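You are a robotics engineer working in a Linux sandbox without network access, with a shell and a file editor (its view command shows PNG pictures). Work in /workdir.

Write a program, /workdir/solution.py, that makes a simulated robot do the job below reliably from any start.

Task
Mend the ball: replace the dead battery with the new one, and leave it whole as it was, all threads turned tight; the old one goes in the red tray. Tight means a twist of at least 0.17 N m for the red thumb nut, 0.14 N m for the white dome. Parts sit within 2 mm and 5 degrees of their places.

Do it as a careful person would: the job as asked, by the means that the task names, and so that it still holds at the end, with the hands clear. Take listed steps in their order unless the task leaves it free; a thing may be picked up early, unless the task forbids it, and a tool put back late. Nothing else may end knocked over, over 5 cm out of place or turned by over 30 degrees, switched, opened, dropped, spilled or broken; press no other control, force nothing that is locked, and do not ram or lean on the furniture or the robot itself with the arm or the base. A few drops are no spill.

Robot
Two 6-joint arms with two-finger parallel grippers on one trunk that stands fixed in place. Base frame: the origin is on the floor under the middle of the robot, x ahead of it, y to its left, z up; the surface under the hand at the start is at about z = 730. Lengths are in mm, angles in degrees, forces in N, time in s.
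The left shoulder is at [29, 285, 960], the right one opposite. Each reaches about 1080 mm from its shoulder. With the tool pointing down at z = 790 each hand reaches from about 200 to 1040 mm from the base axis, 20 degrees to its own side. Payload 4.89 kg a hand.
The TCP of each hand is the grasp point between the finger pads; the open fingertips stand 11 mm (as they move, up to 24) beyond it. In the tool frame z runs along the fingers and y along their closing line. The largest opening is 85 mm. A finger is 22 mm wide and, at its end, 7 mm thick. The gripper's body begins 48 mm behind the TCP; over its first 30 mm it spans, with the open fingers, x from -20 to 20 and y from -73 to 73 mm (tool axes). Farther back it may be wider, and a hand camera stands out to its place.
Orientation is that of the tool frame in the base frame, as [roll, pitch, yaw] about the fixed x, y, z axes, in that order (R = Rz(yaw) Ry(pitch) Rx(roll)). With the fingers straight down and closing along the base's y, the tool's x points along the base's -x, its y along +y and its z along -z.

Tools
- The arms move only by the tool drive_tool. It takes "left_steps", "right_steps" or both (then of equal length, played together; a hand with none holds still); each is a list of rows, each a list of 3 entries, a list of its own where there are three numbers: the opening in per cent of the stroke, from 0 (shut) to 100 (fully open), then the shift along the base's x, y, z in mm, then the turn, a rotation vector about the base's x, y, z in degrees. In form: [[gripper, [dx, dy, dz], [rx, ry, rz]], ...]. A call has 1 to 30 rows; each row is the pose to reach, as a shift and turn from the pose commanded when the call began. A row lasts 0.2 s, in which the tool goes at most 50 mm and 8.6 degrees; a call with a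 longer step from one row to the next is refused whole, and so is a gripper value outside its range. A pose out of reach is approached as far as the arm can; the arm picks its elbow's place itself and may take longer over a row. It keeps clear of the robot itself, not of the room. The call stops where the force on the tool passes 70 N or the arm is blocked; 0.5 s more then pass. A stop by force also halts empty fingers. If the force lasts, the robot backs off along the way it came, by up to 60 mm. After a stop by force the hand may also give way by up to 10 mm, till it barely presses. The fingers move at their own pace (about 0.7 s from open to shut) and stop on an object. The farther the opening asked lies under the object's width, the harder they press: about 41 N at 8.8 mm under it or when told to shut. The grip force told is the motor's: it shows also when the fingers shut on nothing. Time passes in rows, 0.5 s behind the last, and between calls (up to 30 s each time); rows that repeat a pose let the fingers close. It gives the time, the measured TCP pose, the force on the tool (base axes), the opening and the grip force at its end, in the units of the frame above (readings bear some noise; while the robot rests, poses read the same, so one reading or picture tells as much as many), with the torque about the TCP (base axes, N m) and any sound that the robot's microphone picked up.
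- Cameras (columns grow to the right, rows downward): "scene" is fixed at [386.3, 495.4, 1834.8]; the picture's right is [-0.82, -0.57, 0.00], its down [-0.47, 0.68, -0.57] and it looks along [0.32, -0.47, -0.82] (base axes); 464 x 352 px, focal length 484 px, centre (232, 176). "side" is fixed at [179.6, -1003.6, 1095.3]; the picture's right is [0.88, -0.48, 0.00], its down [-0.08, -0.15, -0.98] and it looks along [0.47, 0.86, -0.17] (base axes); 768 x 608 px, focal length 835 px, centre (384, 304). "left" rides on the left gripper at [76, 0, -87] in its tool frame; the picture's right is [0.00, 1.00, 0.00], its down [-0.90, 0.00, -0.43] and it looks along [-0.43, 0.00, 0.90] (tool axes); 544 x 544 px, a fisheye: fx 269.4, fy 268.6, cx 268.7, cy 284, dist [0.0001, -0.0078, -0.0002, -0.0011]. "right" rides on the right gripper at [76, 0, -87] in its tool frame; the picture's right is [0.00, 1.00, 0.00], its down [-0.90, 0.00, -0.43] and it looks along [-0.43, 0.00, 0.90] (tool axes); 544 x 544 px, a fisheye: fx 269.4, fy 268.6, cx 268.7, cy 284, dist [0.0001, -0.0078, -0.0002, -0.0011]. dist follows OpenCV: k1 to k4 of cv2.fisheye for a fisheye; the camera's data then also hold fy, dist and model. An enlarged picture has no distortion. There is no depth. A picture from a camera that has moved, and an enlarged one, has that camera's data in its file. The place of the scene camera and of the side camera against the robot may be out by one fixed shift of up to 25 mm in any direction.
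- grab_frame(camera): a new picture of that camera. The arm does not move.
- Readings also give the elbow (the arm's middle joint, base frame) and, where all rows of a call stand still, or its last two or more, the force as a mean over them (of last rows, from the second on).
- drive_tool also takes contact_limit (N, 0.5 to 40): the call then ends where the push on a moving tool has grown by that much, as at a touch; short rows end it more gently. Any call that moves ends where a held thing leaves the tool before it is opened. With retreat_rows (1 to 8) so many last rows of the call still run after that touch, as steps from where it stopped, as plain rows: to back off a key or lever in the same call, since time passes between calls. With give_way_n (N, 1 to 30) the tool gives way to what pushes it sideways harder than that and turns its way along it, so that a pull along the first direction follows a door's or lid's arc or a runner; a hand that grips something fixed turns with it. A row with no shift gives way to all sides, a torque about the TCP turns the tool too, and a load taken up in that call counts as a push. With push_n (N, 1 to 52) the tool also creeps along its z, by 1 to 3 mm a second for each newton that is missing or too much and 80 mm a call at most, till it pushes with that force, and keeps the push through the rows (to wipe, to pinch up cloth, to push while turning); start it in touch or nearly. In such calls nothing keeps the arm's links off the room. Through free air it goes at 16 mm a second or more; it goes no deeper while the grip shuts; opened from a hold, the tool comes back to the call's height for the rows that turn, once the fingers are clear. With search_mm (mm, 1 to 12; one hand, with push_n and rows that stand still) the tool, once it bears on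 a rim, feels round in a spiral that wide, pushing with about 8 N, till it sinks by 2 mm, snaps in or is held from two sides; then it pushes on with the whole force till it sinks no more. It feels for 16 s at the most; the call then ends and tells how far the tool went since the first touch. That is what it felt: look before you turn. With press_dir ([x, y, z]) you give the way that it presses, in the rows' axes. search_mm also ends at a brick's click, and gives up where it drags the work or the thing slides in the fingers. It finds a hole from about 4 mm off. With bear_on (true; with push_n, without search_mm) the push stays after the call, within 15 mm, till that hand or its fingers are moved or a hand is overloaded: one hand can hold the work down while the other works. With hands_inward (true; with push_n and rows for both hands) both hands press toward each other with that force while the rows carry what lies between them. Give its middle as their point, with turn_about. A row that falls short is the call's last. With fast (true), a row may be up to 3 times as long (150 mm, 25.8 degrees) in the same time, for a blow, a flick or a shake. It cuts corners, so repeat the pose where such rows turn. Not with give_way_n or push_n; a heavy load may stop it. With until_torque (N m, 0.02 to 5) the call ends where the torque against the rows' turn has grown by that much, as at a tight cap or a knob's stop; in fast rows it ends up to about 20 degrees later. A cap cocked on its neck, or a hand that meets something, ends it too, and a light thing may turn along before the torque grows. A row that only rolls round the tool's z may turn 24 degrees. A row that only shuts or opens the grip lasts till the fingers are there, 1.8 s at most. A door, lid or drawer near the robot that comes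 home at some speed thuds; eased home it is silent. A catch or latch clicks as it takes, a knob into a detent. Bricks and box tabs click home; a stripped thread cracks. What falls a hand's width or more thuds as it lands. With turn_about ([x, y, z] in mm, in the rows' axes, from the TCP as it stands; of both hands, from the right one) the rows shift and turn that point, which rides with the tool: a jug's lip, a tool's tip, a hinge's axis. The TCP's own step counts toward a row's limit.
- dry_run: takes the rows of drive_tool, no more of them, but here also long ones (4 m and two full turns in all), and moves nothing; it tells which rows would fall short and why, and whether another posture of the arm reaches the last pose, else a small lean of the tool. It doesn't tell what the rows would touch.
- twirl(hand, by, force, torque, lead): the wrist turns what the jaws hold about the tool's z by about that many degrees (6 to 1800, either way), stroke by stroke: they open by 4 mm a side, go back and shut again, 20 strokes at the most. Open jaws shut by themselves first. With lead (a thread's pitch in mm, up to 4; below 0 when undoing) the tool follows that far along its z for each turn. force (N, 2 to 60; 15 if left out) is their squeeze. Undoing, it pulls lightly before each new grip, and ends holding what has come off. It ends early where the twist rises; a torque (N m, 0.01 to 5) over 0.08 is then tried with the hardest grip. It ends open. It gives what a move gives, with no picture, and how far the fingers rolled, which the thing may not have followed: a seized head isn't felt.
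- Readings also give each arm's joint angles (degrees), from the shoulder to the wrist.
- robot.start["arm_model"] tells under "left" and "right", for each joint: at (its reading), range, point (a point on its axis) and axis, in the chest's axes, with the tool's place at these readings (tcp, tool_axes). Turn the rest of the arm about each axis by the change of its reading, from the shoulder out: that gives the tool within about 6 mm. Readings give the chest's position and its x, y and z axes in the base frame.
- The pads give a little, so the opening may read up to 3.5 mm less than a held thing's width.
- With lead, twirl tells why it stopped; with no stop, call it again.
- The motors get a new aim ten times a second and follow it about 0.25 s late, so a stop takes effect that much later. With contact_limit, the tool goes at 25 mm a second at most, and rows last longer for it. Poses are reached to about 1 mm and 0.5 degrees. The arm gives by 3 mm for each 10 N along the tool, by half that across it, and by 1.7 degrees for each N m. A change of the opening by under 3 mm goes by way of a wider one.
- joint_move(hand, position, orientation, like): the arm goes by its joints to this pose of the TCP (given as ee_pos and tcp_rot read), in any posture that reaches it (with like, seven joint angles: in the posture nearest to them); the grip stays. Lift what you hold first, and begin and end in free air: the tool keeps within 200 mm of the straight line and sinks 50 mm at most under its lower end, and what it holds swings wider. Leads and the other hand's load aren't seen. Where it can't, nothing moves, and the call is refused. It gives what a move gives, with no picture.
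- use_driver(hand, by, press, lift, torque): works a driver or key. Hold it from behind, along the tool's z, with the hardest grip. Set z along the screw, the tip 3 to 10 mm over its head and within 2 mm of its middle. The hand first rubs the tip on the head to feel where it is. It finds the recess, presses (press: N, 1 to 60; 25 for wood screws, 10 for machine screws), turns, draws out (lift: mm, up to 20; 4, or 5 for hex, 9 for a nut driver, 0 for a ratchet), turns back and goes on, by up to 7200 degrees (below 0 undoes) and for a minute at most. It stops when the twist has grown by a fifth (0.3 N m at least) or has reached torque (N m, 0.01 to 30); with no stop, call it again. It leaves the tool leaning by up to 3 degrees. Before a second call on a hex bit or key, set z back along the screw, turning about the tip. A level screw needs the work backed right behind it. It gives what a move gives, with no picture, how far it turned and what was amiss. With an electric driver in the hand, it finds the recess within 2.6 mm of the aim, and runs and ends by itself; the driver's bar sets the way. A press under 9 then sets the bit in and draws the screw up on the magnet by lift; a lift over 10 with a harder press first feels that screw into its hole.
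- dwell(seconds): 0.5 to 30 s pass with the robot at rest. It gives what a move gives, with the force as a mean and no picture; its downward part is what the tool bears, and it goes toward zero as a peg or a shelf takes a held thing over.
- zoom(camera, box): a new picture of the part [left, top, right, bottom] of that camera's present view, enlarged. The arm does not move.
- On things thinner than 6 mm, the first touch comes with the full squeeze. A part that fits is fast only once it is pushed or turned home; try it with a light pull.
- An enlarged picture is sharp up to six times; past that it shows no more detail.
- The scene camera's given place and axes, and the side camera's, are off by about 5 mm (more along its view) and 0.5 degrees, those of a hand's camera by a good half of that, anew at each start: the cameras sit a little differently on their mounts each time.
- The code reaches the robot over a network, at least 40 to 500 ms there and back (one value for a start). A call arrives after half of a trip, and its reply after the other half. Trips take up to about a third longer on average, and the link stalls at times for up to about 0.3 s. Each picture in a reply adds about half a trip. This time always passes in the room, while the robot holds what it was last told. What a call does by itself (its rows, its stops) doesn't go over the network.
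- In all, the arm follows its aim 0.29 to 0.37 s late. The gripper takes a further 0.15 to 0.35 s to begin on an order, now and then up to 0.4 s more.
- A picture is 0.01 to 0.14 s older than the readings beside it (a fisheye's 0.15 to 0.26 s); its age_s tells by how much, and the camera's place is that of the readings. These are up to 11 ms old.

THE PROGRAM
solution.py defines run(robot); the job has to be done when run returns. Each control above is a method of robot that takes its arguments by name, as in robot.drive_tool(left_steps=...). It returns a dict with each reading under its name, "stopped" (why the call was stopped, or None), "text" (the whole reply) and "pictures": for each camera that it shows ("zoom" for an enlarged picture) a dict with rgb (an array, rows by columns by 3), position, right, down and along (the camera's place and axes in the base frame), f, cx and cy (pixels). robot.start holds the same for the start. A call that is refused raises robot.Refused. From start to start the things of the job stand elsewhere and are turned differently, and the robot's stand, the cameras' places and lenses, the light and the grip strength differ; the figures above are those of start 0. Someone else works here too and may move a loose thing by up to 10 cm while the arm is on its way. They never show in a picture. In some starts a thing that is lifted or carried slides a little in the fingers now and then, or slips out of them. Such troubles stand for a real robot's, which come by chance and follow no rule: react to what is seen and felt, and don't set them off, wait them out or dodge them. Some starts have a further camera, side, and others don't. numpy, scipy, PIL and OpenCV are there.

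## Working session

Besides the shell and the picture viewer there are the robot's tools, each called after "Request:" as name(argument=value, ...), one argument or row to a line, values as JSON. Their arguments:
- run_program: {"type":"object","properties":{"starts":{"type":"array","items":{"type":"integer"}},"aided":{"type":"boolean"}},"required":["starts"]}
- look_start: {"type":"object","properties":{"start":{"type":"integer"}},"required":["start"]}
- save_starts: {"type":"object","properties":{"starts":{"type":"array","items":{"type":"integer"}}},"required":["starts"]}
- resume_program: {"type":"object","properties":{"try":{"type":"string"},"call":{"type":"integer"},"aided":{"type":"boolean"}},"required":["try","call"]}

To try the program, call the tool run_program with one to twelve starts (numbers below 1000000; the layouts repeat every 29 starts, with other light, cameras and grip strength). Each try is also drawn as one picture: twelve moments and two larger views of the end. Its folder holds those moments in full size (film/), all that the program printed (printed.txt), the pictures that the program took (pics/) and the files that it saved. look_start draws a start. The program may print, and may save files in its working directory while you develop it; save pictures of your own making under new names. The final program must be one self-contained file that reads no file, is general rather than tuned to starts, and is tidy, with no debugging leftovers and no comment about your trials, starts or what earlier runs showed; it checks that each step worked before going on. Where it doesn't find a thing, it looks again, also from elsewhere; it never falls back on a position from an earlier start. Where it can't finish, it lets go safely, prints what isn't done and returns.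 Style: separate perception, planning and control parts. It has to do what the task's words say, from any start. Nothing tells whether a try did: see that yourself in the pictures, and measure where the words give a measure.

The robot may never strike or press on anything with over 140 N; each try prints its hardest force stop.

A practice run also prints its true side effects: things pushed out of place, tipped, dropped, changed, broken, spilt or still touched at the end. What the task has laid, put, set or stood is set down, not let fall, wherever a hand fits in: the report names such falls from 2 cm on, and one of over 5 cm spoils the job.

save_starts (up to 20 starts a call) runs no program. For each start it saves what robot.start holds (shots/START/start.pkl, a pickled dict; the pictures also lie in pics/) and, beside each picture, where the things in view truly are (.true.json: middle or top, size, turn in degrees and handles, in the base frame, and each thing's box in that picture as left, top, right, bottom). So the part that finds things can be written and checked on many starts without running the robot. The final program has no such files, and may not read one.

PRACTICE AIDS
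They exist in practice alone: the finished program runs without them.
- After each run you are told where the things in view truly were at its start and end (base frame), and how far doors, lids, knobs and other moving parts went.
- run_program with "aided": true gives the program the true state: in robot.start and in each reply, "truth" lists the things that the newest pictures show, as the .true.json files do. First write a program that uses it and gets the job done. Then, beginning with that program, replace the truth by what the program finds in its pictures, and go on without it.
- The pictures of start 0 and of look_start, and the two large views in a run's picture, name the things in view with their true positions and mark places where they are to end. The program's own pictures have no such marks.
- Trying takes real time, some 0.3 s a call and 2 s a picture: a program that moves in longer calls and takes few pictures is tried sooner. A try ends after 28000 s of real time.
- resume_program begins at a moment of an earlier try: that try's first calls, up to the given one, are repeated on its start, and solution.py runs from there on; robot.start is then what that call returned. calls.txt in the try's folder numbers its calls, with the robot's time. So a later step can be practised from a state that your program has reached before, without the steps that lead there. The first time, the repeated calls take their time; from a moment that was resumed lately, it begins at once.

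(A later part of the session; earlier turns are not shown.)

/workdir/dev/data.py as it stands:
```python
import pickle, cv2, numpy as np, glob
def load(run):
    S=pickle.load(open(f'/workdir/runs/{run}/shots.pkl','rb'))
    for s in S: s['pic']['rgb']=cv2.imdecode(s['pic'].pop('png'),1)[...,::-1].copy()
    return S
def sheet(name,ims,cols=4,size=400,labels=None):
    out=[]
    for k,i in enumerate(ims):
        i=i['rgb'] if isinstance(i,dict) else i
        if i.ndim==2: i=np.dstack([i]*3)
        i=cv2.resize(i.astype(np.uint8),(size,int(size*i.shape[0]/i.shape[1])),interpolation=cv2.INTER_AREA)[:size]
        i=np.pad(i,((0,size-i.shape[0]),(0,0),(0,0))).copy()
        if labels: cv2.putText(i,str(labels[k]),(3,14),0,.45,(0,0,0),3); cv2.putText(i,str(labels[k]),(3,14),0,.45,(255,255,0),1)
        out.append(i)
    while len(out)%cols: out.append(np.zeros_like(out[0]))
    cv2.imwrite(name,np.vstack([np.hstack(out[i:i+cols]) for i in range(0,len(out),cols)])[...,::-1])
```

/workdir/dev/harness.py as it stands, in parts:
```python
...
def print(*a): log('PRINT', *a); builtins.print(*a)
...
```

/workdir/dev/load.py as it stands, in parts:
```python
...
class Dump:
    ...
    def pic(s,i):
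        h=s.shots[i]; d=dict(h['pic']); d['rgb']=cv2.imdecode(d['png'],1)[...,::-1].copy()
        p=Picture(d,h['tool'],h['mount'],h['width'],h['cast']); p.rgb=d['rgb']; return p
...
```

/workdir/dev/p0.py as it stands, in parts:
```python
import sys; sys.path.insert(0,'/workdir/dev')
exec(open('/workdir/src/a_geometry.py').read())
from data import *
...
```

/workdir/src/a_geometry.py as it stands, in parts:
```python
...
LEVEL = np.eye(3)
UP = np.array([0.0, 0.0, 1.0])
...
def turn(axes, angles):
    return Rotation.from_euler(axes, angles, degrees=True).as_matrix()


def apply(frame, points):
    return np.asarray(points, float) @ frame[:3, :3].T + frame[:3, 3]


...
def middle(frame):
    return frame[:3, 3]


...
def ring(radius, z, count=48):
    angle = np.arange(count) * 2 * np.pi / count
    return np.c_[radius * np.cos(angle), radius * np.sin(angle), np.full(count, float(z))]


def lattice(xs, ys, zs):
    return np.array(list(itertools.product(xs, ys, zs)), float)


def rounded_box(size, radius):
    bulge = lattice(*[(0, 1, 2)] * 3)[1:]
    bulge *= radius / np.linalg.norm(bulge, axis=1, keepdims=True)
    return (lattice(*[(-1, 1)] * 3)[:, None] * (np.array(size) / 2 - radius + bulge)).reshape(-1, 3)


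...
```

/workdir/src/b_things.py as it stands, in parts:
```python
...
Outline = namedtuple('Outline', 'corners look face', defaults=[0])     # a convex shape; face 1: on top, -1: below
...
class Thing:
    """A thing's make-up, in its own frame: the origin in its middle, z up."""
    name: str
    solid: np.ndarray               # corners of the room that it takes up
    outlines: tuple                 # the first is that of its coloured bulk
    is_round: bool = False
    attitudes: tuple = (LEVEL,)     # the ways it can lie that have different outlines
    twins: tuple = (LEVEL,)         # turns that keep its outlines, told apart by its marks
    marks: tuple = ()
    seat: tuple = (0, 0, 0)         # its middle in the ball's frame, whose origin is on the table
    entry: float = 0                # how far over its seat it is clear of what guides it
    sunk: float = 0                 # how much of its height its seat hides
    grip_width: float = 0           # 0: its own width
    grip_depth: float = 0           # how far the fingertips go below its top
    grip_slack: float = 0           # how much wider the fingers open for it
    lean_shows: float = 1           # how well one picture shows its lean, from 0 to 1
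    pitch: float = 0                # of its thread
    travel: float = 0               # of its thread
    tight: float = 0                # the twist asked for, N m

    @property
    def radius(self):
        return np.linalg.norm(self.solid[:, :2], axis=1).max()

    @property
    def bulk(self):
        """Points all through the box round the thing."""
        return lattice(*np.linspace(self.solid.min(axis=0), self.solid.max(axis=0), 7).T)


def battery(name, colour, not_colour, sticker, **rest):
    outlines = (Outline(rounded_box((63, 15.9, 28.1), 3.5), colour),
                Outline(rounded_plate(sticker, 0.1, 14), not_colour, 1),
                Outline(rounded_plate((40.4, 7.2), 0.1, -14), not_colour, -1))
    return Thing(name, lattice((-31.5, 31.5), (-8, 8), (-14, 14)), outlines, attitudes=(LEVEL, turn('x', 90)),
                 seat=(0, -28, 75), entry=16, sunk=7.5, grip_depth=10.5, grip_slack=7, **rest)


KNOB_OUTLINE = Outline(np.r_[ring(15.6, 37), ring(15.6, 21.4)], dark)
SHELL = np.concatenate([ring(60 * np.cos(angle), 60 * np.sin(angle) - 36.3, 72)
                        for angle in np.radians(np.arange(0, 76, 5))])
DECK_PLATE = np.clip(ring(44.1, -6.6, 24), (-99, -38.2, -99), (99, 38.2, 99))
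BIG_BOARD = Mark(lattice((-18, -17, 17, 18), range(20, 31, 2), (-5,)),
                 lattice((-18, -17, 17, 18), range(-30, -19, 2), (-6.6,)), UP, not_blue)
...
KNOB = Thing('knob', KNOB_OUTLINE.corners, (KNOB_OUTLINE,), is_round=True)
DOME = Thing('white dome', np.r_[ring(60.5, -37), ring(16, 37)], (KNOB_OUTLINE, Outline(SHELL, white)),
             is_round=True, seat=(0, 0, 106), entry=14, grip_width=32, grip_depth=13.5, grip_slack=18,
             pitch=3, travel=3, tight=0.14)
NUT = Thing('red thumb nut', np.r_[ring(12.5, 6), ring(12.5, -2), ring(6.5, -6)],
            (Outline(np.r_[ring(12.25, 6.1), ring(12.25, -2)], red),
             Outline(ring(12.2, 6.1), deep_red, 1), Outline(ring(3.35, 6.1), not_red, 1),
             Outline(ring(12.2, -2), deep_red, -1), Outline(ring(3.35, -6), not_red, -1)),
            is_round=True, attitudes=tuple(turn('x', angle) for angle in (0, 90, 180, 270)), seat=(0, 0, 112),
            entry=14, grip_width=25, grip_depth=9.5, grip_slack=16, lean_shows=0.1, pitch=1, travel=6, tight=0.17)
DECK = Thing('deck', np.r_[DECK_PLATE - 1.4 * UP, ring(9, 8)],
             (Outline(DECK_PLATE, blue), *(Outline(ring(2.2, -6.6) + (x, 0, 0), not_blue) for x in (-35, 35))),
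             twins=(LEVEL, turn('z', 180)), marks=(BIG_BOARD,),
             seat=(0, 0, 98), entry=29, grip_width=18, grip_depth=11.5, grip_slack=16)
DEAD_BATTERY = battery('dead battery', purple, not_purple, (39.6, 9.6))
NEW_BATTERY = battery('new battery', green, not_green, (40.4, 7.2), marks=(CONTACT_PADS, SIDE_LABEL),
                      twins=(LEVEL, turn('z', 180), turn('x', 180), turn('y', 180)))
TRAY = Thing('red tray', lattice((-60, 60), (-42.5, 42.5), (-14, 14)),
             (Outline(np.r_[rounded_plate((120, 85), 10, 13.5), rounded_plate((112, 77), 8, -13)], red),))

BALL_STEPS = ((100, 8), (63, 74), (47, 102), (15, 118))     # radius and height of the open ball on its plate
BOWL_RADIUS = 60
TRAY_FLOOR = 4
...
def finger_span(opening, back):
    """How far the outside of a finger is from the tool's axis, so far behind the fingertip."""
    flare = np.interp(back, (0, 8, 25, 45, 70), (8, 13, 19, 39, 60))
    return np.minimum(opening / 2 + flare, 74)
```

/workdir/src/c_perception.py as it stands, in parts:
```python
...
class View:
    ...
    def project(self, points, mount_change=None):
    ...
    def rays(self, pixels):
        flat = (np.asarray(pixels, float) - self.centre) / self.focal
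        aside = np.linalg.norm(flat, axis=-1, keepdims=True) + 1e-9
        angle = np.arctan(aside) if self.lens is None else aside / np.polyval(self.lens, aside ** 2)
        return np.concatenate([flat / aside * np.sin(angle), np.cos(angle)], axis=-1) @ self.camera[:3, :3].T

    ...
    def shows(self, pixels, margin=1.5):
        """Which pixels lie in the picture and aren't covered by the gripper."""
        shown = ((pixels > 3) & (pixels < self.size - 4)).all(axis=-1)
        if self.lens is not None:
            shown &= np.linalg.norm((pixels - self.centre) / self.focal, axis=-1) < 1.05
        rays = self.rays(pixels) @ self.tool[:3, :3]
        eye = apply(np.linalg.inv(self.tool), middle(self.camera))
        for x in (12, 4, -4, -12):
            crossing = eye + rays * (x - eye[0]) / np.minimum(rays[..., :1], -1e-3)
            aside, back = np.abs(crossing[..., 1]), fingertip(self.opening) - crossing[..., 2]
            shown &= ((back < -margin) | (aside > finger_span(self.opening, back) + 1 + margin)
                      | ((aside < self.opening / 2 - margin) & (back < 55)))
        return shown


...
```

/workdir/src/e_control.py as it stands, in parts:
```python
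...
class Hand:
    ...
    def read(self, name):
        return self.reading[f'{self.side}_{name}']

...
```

```bash
cd /workdir; ls runs | tr '\n' ' '; echo; grep -H -E "slipped|left the tool" runs/*/log.txt | cut -c1-230; cat dev/x_inject.py; cat dev/story.py
```

```text
003_start0 004_start0 005_start0 006_start0 007_start0 008_start0 009_start0 010_start0 011_start0 012_start1 012_start4 013_start10 013_start11 013_start12 013_start2 013_start3 013_start5 013_start6 013_start7 013_start8 013_start9 014_start12 014_start15 014_start20 014_start6 014_start7 014_start8 015_start0 016_start1 017_start1 018_start12 018_start15 018_start2 018_start3 018_start5 018_start6 018_start7 018_start8 019_start3 020_start3 021_start2 022_start13 022_start14 022_start16 022_start17 022_start18 022_start19 022_start21 022_start22 022_start23 022_start24 022_start25 022_start26 023_start17 024_start0 024_start1 024_start10 024_start11 024_start27 024_start28 024_start4 024_start9 
runs/013_start6/log.txt:  # 45 drive_tool STOP stopped in row 6 (left hand): the held thing left the tool; the commanded pose is now the measured one
runs/014_start6/log.txt:  # 141 drive_tool STOP stopped in row 6 (left hand): the held thing left the tool; the commanded pose is now the measured one
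runs/014_start7/log.txt:  # 175 drive_tool STOP stopped in row 8 (right hand): the held thing left the tool; the commanded pose is now the measured one
runs/014_start7/log.txt:  # 215 drive_tool STOP stopped in row 7 (right hand): the held thing left the tool; the commanded pose is now the measured one
runs/014_start8/log.txt:  # 220 drive_tool STOP stopped in row 3 (right hand): the held thing left the tool; the commanded pose is now the measured one
runs/015_start0/log.txt:[90 457s]   STOP drive_tool stopped in row 29 (right hand): the held thing left the tool; the commanded pose is now the measured one
runs/015_start0/log.txt:[90 457s] PRINT Trying again: the red thumb nut slipped out.
runs/015_start0/log.txt:[258 1021s]   STOP drive_tool stopped in row 8 (right hand): the held thing left the tool; the commanded pose is now the measured one
runs/015_start0/log.txt:[258 1021s] PRINT Trying again: the white dome slipped out.
runs/018_start8/log.txt:[86 416s]   STOP drive_tool stopped in row 5 (right hand): the held thing left the tool; the commanded pose is now the measured one
runs/018_start8/log.txt:[86 416s] PRINT Trying again: the red thumb nut slipped out.
runs/022_start13/log.txt:[199 692s]   STOP drive_tool stopped in row 8 (right hand): the held thing left the tool; the commanded pose is now the measured one [[693.8, -156.7, 800.1]]
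runs/022_start13/log.txt:[199 692s] PRINT Trying again: the red thumb nut slipped out.
runs/022_start25/log.txt:[269 1086s]   STOP drive_tool stopped in row 8 (left hand): the held thing left the tool; the commanded pose is now the measured one [[939.7, 283.3, 868.6]]
runs/022_start25/log.txt:[269 1086s] PRINT Trying again: the white dome slipped out.
runs/024_start0/log.txt:[169 650s]   STOP drive_tool stopped in row 27 (right hand): the held thing left the tool; the commanded pose is now the measured one [[792.5, -10.4, 867.5]]
runs/024_start0/log.txt:[169 650s] PRINT Trying again: the new battery slipped out.

# ---- experiment: let loads fall at random points of their carries
class _I: rng = None; left = 6; p = 0.55; anywhere = False; per = {}
_follow0 = Hand.follow
_travel0 = Worker.travel
def _travel1(s, hand, stance, opening=None):
    hand.inject = bool(hand.load)
    try: _travel0(s, hand, stance, opening)
    finally: hand.inject = False
Worker.travel = _travel1
def _follow1(h, stances, step, **guard):
    if _I.rng is None: _I.rng = np.random.default_rng(int(abs(h.robot.start['left_ee_pos'][0] * 1000 + h.robot.start['left_ft_force'][0] * 77 + h.robot.start['right_ft_force'][1] * 700)))
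    if h.load and getattr(h, 'inject', False) and _I.left and _I.per.get(h.load.name, 0) < 2 and _I.rng.random() < _I.p:
        rows = h.arm.rows([h.stance, *stances], step); sc = _D.job.scene
        ok = [k for k in range(len(rows) - 3) if _I.anywhere or all(sc.off_axis(tool_at(r) @ h.grip) > 62 + h.load.radius for r in rows[k:k + 4])]
        if ok:
            k = _I.rng.choice(ok); _I.left -= 1; thing = h.load; _I.per[thing.name] = _I.per.get(thing.name, 0) + 1
            todo = rows[:k]
            while todo:
                leg = list(itertools.takewhile(lambda row: np.abs(row - h.stance)[3:].sum() < 150, todo[:30])); todo = todo[len(leg):]; h.drive(leg, {})
            h.load = None; h.opening = h.load_width + 14
            log('INJECT', thing.name, 'at', middle(tool_at(rows[k + 2]) @ h.grip) - middle(sc.ball))
            h.drive(rows[k:k + 4] + rows[k + 3:k + 4] * 3, {})
            raise Mishap('dropped ' + thing.name)
    return _follow0(h, stances, step, **guard)
Hand.follow = _follow1
_print1 = print
def print(*a):
    if 'dropped' in str(a[0]): log('PRINT', *a)
    else: _print1(*a)
"""story.py run [from_call]: the log without routine lines"""
import sys,re
a=int(sys.argv[2]) if len(sys.argv)>2 else 0; b=int(sys.argv[3]) if len(sys.argv)>3 else 9999
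for l in open(f'/workdir/runs/{sys.argv[1]}/log.txt'):
    m=re.match(r'\[(\d+) ',l)
    if m and not a<=int(m[1])<=b: continue
    if any(k in l for k in (' knob ','twirl','weight','kitting')) or (' confirm ' in l and '-v' not in sys.argv): continue
    l=re.sub(r'rough off \[[^\]]*\] ','',re.sub(r' +',' ',l.rstrip())).replace('.0,',',').replace('red thumb ','').replace('white ','').replace('electronics ','').replace('Trying again: ','')
    print(re.sub(r'^\[(\d+) \d+s\]',r'\1',l)[:150])
```

```bash
cd /workdir
cat dev/show.py; python dev/story.py 024_start0 140 215 | head -60; python - <<'E'
exec(open('/workdir/dev/load.py').read())
D=Dump('024_start0')
for i,s in enumerate(D.shots):
    if 110<s['call']<200: print(i,s['call'],s['tag'],s['pic'].get('model'),end=' | ')
E
```

```text
"""show.py run pic...: pictures with the fitted outlines -> /tmp/v/o.png"""
import sys
exec(open('/workdir/dev/load.py').read())
ims=[]; D=None
for a in sys.argv[1:]:
    if 'start' in a: D=Dump(a); continue
    i=int(a); p=D.pic(i); ev=[e for e in D.events if i in e['pics']]
    im=draw(p,THINGS[ev[-1]['thing']],ev[-1]['place']) if ev else p.rgb.copy()
    im=cv2.resize(im,(400,400)); cv2.putText(im,f"{D.run[-2:]}:{i} {D.shots[i]['tag']}",(4,16),0,.55,(255,255,0),2); ims.append(im)
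    print(i,D.shots[i]['tag'],'w',D.shots[i]['width'],middle(D.shots[i]['tool']),Rotation.from_matrix(D.shots[i]['tool'][:3,:3]@DOWN).as_euler('xyz',degrees=True))
while len(ims)%4: ims.append(ims[0]*0)
cv2.imwrite('/tmp/v/o.png',np.vstack([np.hstack(ims[k:k+4]) for k in range(0,len(ims),4)])[...,::-1])
140 picked right 16.0 [793.2 -10.3 849.2 -0.4 -0.2 91.9]
143 gauge dead battery [55] q 0.86 shift [ 0.1 -1. 0.3] [ 821. -191.1 788.1] err [ 0. -0.1 1.1] yaw 0.5 tilt 0.2/1
145 lowered 0.9 [ 820.8 -190.9 748.8] err [-0.2 -0.9 0.8] yaw 0.5 tilt 0.2/1 F [-0.8, -0.5, 0.3] stance [ 820.9 -189.2 776.2 -0. 0.2 90.3]
152 measure dead battery [56, 57] q 0.91 [ 820.5 -190.4 748.6] err [ 0.5 -0.4 0.6] yaw 0.3 tilt 0.3/0
156 measure red tray [58, 59] q 0.76 [ 820.9 -189.9 743.9] err [-0.1 0.1 -0.1] yaw -179.7 tilt 0.0/0
160 measure new battery [60, 61] q 0.95 [766. 146.8 744.6] err [-0. -0.2 0.6] yaw 0.5 tilt 0.0/0
160 insert new battery attempt 0
168 picked right 15.9 [766.2 147.1 788.5 -0. -0. -36.5]
169 STOP drive_tool stopped in row 27 (right hand): the held thing left the tool; the commanded pose is now the measured one [[792.5, -10.4, 867.5]]
169 PRINT the new battery slipped out.
175 measure new battery [64, 65] q 0.00 [766. 146.8 743.9] err [-30. 162.8 -64.1] yaw 25.5 tilt 0.0/90
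180 measure new battery [67, 68] q 0.60 [796.4 -15.9 809.3] err [0.4 0.1 1.3] yaw 0.6 tilt 90.5/90
180 set_upright new battery attempt 1
182 MOVED new battery [796, -16, 808.0] -62.0 -> [800, -16, 810.0] -64.0 93
184 PRINT the fingers met something on their way round the new battery.
189 measure new battery [70, 71] q 0.85 [799.8 -15.4 808.6] err [-0.2 0.6 0.6] yaw 0.6 tilt 90.0/90
189 set_upright new battery attempt 2
193 PRINT the fingers met something on their way round the new battery.
198 measure new battery [73, 74] q 0.91 [800.8 -14.7 808.9] err [-0.2 0.3 0.9] yaw 0.1 tilt 90.1/90
198 set_upright new battery attempt 3
200 MOVED new battery [801, -15, 808.0] -68.0 -> [797, -16, 808.0] -68.0 87
202 MOVED new battery [797, -16, 808.0] -68.0 -> [804, -12, 810.0] -69.0 93
202 MOVED ball robot [819, -11, 791.0] -90.0 -> [823, -9, 791.0] -90.0 3
202 PRINT the fingers met something on their way round the new battery.
207 measure new battery [76, 77] q 0.92 [800.4 -12.7 809.2] err [-0.6 0.3 1.2] yaw 0.2 tilt 90.0/90
207 set_upright new battery attempt 4
211 MOVED new battery [798, -14, 808.0] -69.0 -> [802, -12, 808.0] -70.0 91
211 PRINT the fingers met something on their way round the new battery.
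212 MOVED new battery [802, -12, 808.0] -70.0 -> [795, -15, 808.0] -72.0 90
43 111 confirm deck None | 44 115 glance fisheye | 45 121 inspect deck None | 46 123 inspect deck None | 47 124 glance fisheye | 48 126 inspect deck None | 49 128 inspect deck None | 50 130 inspect dead battery None | 51 132 inspect dead battery None | 52 135 confirm dead battery None | 53 137 confirm dead battery None | 54 142 confirm red tray None | 55 143 gauge dead battery None | 56 150 inspect dead battery None | 57 152 inspect dead battery None | 58 154 inspect red tray None | 59 156 inspect red tray None | 60 158 inspect new battery None | 61 160 inspect new battery None | 62 163 confirm new battery None | 63 165 confirm new battery None | 64 173 inspect new battery None | 65 175 inspect new battery None | 66 176 glance fisheye | 67 178 inspect new battery None | 68 180 inspect new battery None | 69 183 confirm new battery None | 70 187 inspect new battery None | 71 189 inspect new battery None | 72 192 confirm new battery None | 73 196 inspect new battery None | 74 198 inspect new battery None | 
```

```bash
cd /workdir; python - <<'E'
exec(open('/workdir/dev/load.py').read())
D=Dump('024_start0')
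ims=[]
for i in (50,51,64,65,67,68):
    p=D.pic(i); im=p.rgb.copy(); ball=D.shots[i]['ball']
    for r,z in ((63,69),(54,69)):
        for b in p.project(apply(ball,ring(r,z,90))): cv2.circle(im,tuple(int(v) for v in b),2,(255,0,0),-1)
    for x,h in ((0,114),(34,96),(-34,96)):
        for z in range(62,h+1,4):
            b=p.project(apply(ball,[x,0,z])); cv2.circle(im,tuple(int(v) for v in b),2,(255,255,0),-1)
    ims.append(cv2.resize(im,(500,500)))
cv2.imwrite('/tmp/v/o.png',np.vstack([np.hstack(ims[:3]),np.hstack(ims[3:])])[...,::-1])
print(D.shots[50]['ball'], D.pic(50).rgb.shape)
E
```

```text
[[  0.03   1.     0.   821.14]
 [ -1.     0.03  -0.   -10.04]
 [ -0.     0.     1.   729.91]
 [  0.     0.     0.     1.  ]] (544, 544, 3)
```

View /tmp/v/o.png

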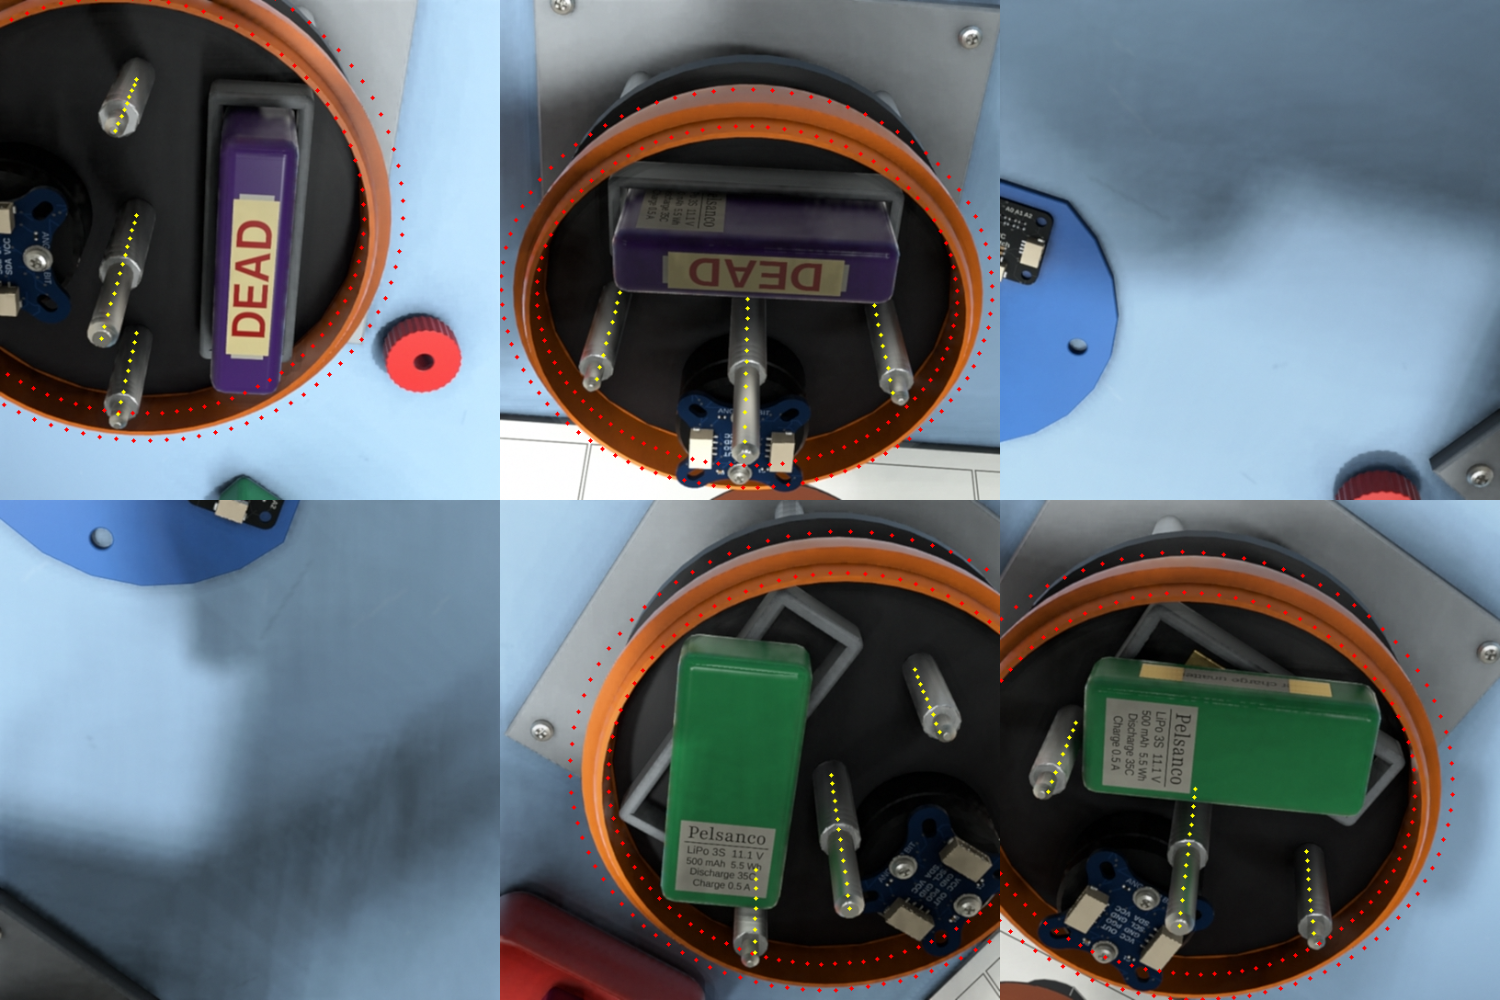

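```bash
cd /workdir; python - <<'E'
exec(open('/workdir/dev/load.py').read())
D=Dump('024_start0'); a,b=D.pic(67),D.pic(68); ball=D.shots[67]['ball']
def tri(pa,pb):
    k=544/500; S=[(a,np.array([pa[0]-500,pa[1]-500])*k),(b,np.array([pb[0]-1000,pb[1]-500])*k)]
    A=[np.eye(3)-np.outer(r,r) for r in (p.rays(x) for p,x in S)]
    X=np.linalg.solve(sum(A),sum(m@middle(p.camera) for m,(p,_) in zip(A,S)))
    return apply(np.linalg.inv(ball),X)
for n,pa,pb in (('screw1',(905,868),(1146,898)),('screw2',(970,906),(1104,951)),('conn a',(912,921),(1086,912)),('conn b',(963,855),(1166,941)),('stud',(849,908),(1180,923)),('pin',(945,735),(1316,943)),('cradle corner',(861,640),(1402,768))):
    print(n,tri(pa,pb))
E
grep -o '"name": "[^"]*"' shots/0/*.true.json shots/0/pics/*.true.json 2>/dev/null | sed 's/.*name": //' | sort | uniq -c
```

```text
screw1 [ 0.35 18.78 85.7 ]
screw2 [ 0.68 38.22 85.53]
conn a [10.55 28.39 87.62]
conn b [-10.03  27.1   86.14]
stud [  0.12  -0.23 113.62]
pin [-34.79   0.25  96.36]
cradle corner [-36.49 -26.92  69.85]
      4 "ball robot"
      4 "ball scrap"
      4 "blue blade fuse"
      4 "blue plug"
      4 "green terminal plug"
      4 "grey terminal plug"
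      4 "kitting plate"
      4 "new battery"
      4 "plug-in relay"
      4 "radio controller"
      4 "red blade fuse"
      4 "red tray"
      4 "round buzzer"
      4 "white dome"
      4 "yellow plug"
```

```bash
cd /workdir; python - <<'E'
exec(open('/workdir/dev/load.py').read())
D=Dump('024_start0')
ims=[]
ev=[e for e in D.events if e['thing']=='deck' and e['kind']=='measure'][0]
print(ev['pics'])
for i in ev['pics']:
    p=D.pic(i); im=cv2.resize(p.rgb,(700,700),interpolation=cv2.INTER_CUBIC); k=700/544
    for b,q in zip(p.project(apply(ev['place'],lattice(range(-40,41,10),range(-40,41,10),(-6.6,)))),lattice(range(-40,41,10),range(-40,41,10),(0,))):
        cv2.circle(im,tuple(int(v*k) for v in b),3,(255,0,0) if q[1]==40 else (0,255,0) if q[0]==40 else (255,255,0),-1)
    ims.append(im)
cv2.imwrite('/tmp/v/o.png',np.hstack(ims)[...,::-1])
E
```

```text
[40, 41]
```

View /tmp/v/o.png

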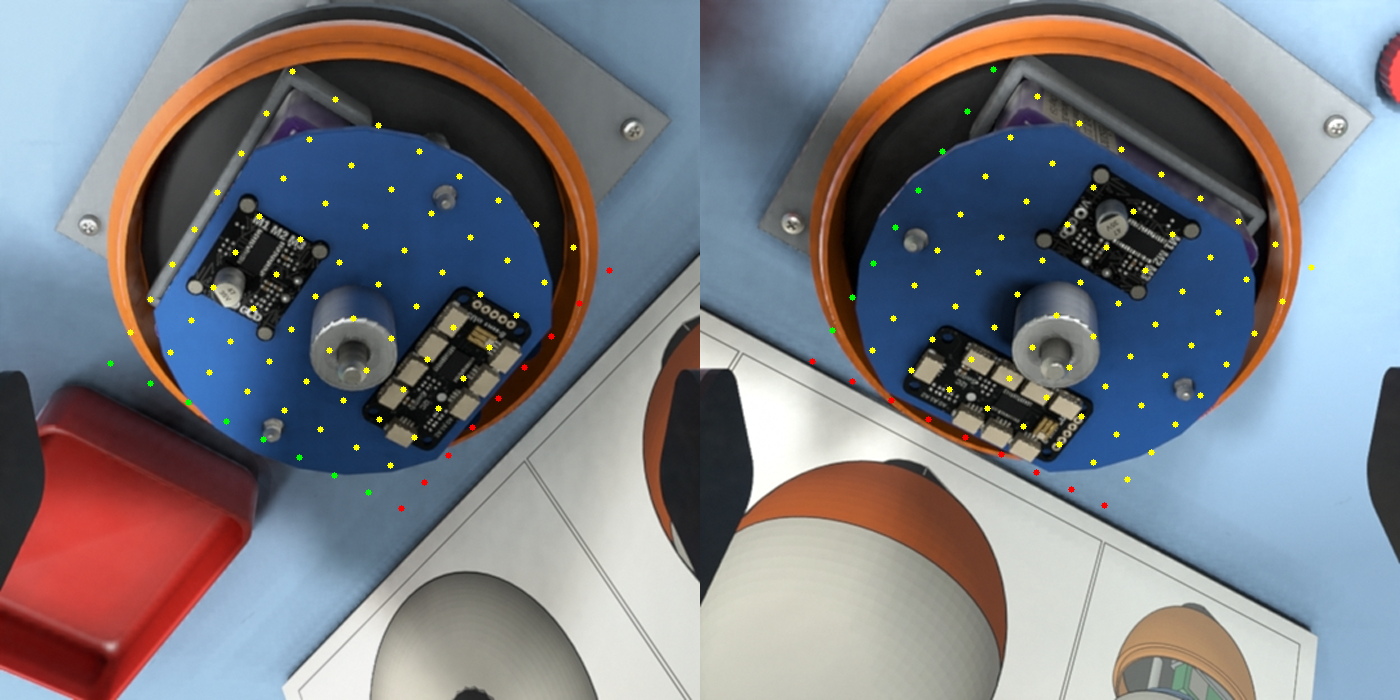

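```bash
cd /workdir; python dev/story.py 024_start4 186 250 | head -32; grep -n -i -m6 -E "short|reach" runs/024_start4/calls.txt | cut -c1-260; sed -n 205,210p runs/024_start4/calls.txt | cut -c1-200
```

```text
190 measure new battery [71, 72] q 0.89 [870.2 96.4 738. ] err [0.2 0.4 0. ] yaw 0.3 tilt 90.0/90
190 set_upright new battery attempt 1
198 picked left 27.8 [870.4 96.3 774.9 -0. 0.1 -41.7]
201 gauge new battery [76] q 1.00 shift [-0.3 -0.2 -0.3] [861. 227.7 775.3] err [-1. -0.3 0.3] yaw -0.1 tilt 89.8/90
205 lowered 6.1 [862. 231. 743.8] err [-1. -0. -0.2] yaw -0.2 tilt 89.5/89 F [-0.1, -0.7, 0.1] stance [862.1 232. 753.7 0. 0.5 175.1]
206 MOVED new battery [863, 231, 744.0] 172.0 -> [862, 234, 738.0] 173.0 90
212 measure new battery [77, 78] q 0.92 [862.6 234.6 738.3] err [0.6 0.6 0.3] yaw -0.1 tilt 90.0/90
212 set_upright new battery attempt 2
217 PRINT the fingers met something on their way round the new battery.
222 measure new battery [80, 81] q 0.93 [863.2 232.9 738.3] err [ 0.2 -0.1 0.3] yaw -0.3 tilt 90.0/90
222 set_upright new battery attempt 3
230 picked left 28.9 [861.4 233.9 775.5 -3.4 -3.4 -5.2]
233 gauge new battery [85] q 0.74 shift [ 2.6 0.4 -1.1] [865.4 232.6 752.1] err [0.4 0.6 1.1] yaw -0.5 tilt 87.5/94
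235 lowered 4.2 [861.8 232.2 741.9] err [-0.2 0.2 0.9] yaw -0.7 tilt 87.4/94 F [0.5, -0.7, 1.0] stance [856.2 232.3 763.1 -0.9 -8.6 -3.3]
236 MOVED new battery [862, 232, 741.0] 180.0 -> [862, 232, 738.0] 179.0 90
241 measure new battery [86, 87] q 1.00 [862.3 231.7 738.3] err [ 0.3 -0.3 0.3] yaw 0.0 tilt 90.0/90
241 set_upright new battery attempt 4
246 PRINT the fingers met something on their way round the new battery.
205 752.5 s drive_tool
206 754.8 s drive_tool
207 757.2 s drive_tool
208 762.1 s drive_tool
209 766.6 s drive_tool
210 767.0 s zoom
```

```bash
cd /workdir; mkdir -p dev/keep/v2 && cp src/*.py dev/keep/v2/ && python - <<'E'
import re
def sub(path, old, new, count=1):
    s=open(path).read()
    assert s.count(old)>=1, (path, old)
    assert count!=1 or s.count(old)==1, ('dup', old)
    open(path,'w').write(s.replace(old,new))
A,B,C,D,E=[f'src/{n}.py' for n in ('a_geometry','b_things','c_perception','d_planning','e_control')]

sub(A,'''def rounded_box(size, radius):''','''def span(low, high):
    """Numbers from low to high, at most 5 apart."""
    return np.linspace(low, high, int(np.ceil((high - low) / 5)) + 1)


def block(low, high):
    return lattice(*map(span, low, high))


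def cylinder(radius, low, high):
    return np.concatenate([ring(r, z, 4 * int(r / 3 + 1)) for r in span(0, radius) for z in span(low, high)])


def rounded_box(size, radius):''')

sub(B,'''    solid: np.ndarray               # corners of the room that it takes up
''','''    solid: np.ndarray               # points all through it
''')
sub(B,'''    grip_width: float = 0           # 0: its own width
''','''    handle: float = 0               # the width of the round boss to take it by, if it has one
''')
sub(B,'''    return Thing(name, lattice((-31.5, 31.5), (-8, 8), (-14, 14)), outlines, attitudes=(LEVEL, turn('x', 90)),
''','''    attitudes = tuple(turn('xy', angles) for angles in itertools.product((0, 45, 90, 135), (0, 25, -25, 55, -55)))
    return Thing(name, block((-31.5, -8, -14), (31.5, 8, 14)), outlines, attitudes=attitudes,
''')
sub(B,'''DECK_PLATE = np.clip(ring(44.1, -6.6, 24), (-99, -38.2, -99), (99, 38.2, 99))
''','''DECK_CUT = np.array([np.inf, 38.2, np.inf])
DECK_PLATE = np.clip(ring(44.1, -6.6, 24), -DECK_CUT, DECK_CUT)
DECK_SOLID = np.r_[np.clip(cylinder(44.1, -8, -6.6), -DECK_CUT, DECK_CUT), cylinder(9, -8, 8),
                   block((-19, 14, -6), (19, 35, -1)), block((-12, -34, -6), (12, -14, -1))]
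TRAY_BLOCK = block((-60, -42.5, -14), (60, 42.5, 14))
''')
sub(B,'''DOME = Thing('white dome', np.r_[ring(60.5, -37), ring(16, 37)], (KNOB_OUTLINE, Outline(SHELL, white)),
             is_round=True, seat=(0, 0, 106), entry=14, grip_width=32, grip_depth=13.5, grip_slack=18,
             pitch=3, travel=3, tight=0.14)
NUT = Thing('red thumb nut', np.r_[ring(12.5, 6), ring(12.5, -2), ring(6.5, -6)],
''','''DOME = Thing('white dome', np.r_[ring(60.5, -37), SHELL, cylinder(16, 22, 37)], (KNOB_OUTLINE, Outline(SHELL, white)),
             is_round=True, seat=(0, 0, 106), entry=14, handle=32, grip_depth=13.5, grip_slack=18,
             pitch=3, travel=3, tight=0.14)
NUT = Thing('red thumb nut', np.r_[cylinder(12.5, -2, 6), ring(6.5, -6)],
''')
sub(B,'''            is_round=True, attitudes=tuple(turn('x', angle) for angle in (0, 90, 180, 270)), seat=(0, 0, 112),
            entry=14, grip_width=25, grip_depth=9.5, grip_slack=16, lean_shows=0.1, pitch=1, travel=6, tight=0.17)
DECK = Thing('deck', np.r_[DECK_PLATE - 1.4 * UP, ring(9, 8)],
''','''            is_round=True, attitudes=tuple(turn('x', angle) for angle in range(0, 360, 30)), seat=(0, 0, 112),
            entry=14, grip_depth=9.5, grip_slack=10, lean_shows=0.1, pitch=1, travel=6, tight=0.17)
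DECK = Thing('deck', DECK_SOLID,
''')
sub(B,'''             twins=(LEVEL, turn('z', 180)), marks=(BIG_BOARD,),
             seat=(0, 0, 98), entry=29, grip_width=18, grip_depth=11.5, grip_slack=16)
''','''             attitudes=(LEVEL, *(turn(axis, angle) for axis in 'xy' for angle in (20, -20, 45, -45))),
             twins=(LEVEL, turn('z', 180)), marks=(BIG_BOARD,),
             seat=(0, 0, 98), entry=29, handle=18, grip_depth=11.5, grip_slack=16)
''')
sub(B,'''TRAY = Thing('red tray', lattice((-60, 60), (-42.5, 42.5), (-14, 14)),
''','''TRAY = Thing('red tray', TRAY_BLOCK[(np.abs(TRAY_BLOCK[:, :2]) > (54, 37)).any(axis=1) | (TRAY_BLOCK[:, 2] < -9)],
''')
sub(B,'''BALL_STEPS = ((100, 8), (63, 74), (47, 102), (15, 118))     # radius and height of the open ball on its plate
''','''OPEN_BALL = np.r_[block((-70, -70, 6), (70, 70, 6)), ring(65, 40, 72),                     # plate and stand
                  cylinder(54, 61, 61), ring(54.5, 69, 72), ring(60.5, 69, 72),            # floor and rim
                  block((-36, -38, 69), (36, -18, 69)), cylinder(17, 68, 88) + (0, 28.5, 0),      # cradle and motor
                  cylinder(4.5, 61, 90), cylinder(3, 90, 114),                             # stud
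                  cylinder(4.5, 61, 96) + (35, 0, 0), cylinder(4.5, 61, 96) - (35, 0, 0)]  # posts
BALL_STEPS = ((100, 8), (63, 74), (47, 102), (15, 118))     # radii and heights that hold it, with deck and nut
''')
sub(B,'''    flare = np.interp(back, (0, 8, 25, 45, 70), (8, 13, 19, 39, 60))
''','''    flare = np.interp(back, (0, 8, 33, 48, 70, 100), (8, 13, 13.5, 32, 45, 60))
''')

sub(C,'finger_span(self.opening, back) + 1 + margin','finger_span(self.opening, 1.5 * back) + 1 + margin')
E
grep -n "grip_width\|\.visible\|grasps(\|quarter_rolls\|\.effort\|touching" src/*.py dev/harness.py
```

```text
src/d_planning.py:29:def grasps(thing, place):
src/d_planning.py:33:    width = thing.grip_width or np.ptp(corners[:, 1])
src/d_planning.py:40:def quarter_rolls(thing, place):
src/d_planning.py:185:    def touching(self, tool, opening, heights):
src/d_planning.py:191:        return self.touching(tool, opening, heights + 2) + swing / 10 + 1e4 * (swing > 168)
src/d_planning.py:195:        return (self.touching(roll.before, roll.width + 20, heights) + self.touching(roll.after, roll.width + 20, heights)
src/d_planning.py:251:        roll, options = next(quarter_rolls(thing, model)), []
src/e_control.py:221:        match = measure(self.scene.visible(thing, rough), pictures, rough, self.scene.table_z)
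src/e_control.py:252:        match = fit(self.scene.visible(thing, place), [hand.zoom(place, thing.radius + 18)], place, RESTING)
src/e_control.py:269:        width, tools = grasps(thing, place)
src/e_control.py:272:        tool = min(tools, key=lambda tool: sum(self.scene.effort(hand.arm, move @ tool, opening, heights)
src/e_control.py:307:        goal = min(goals, key=lambda goal: self.scene.effort(hand.arm, goal @ to_tool, opening, heights))
src/e_control.py:352:        roll = min(quarter_rolls(thing, place), key=lambda roll: self.scene.roll_effort(hand.arm, roll, heights))
```

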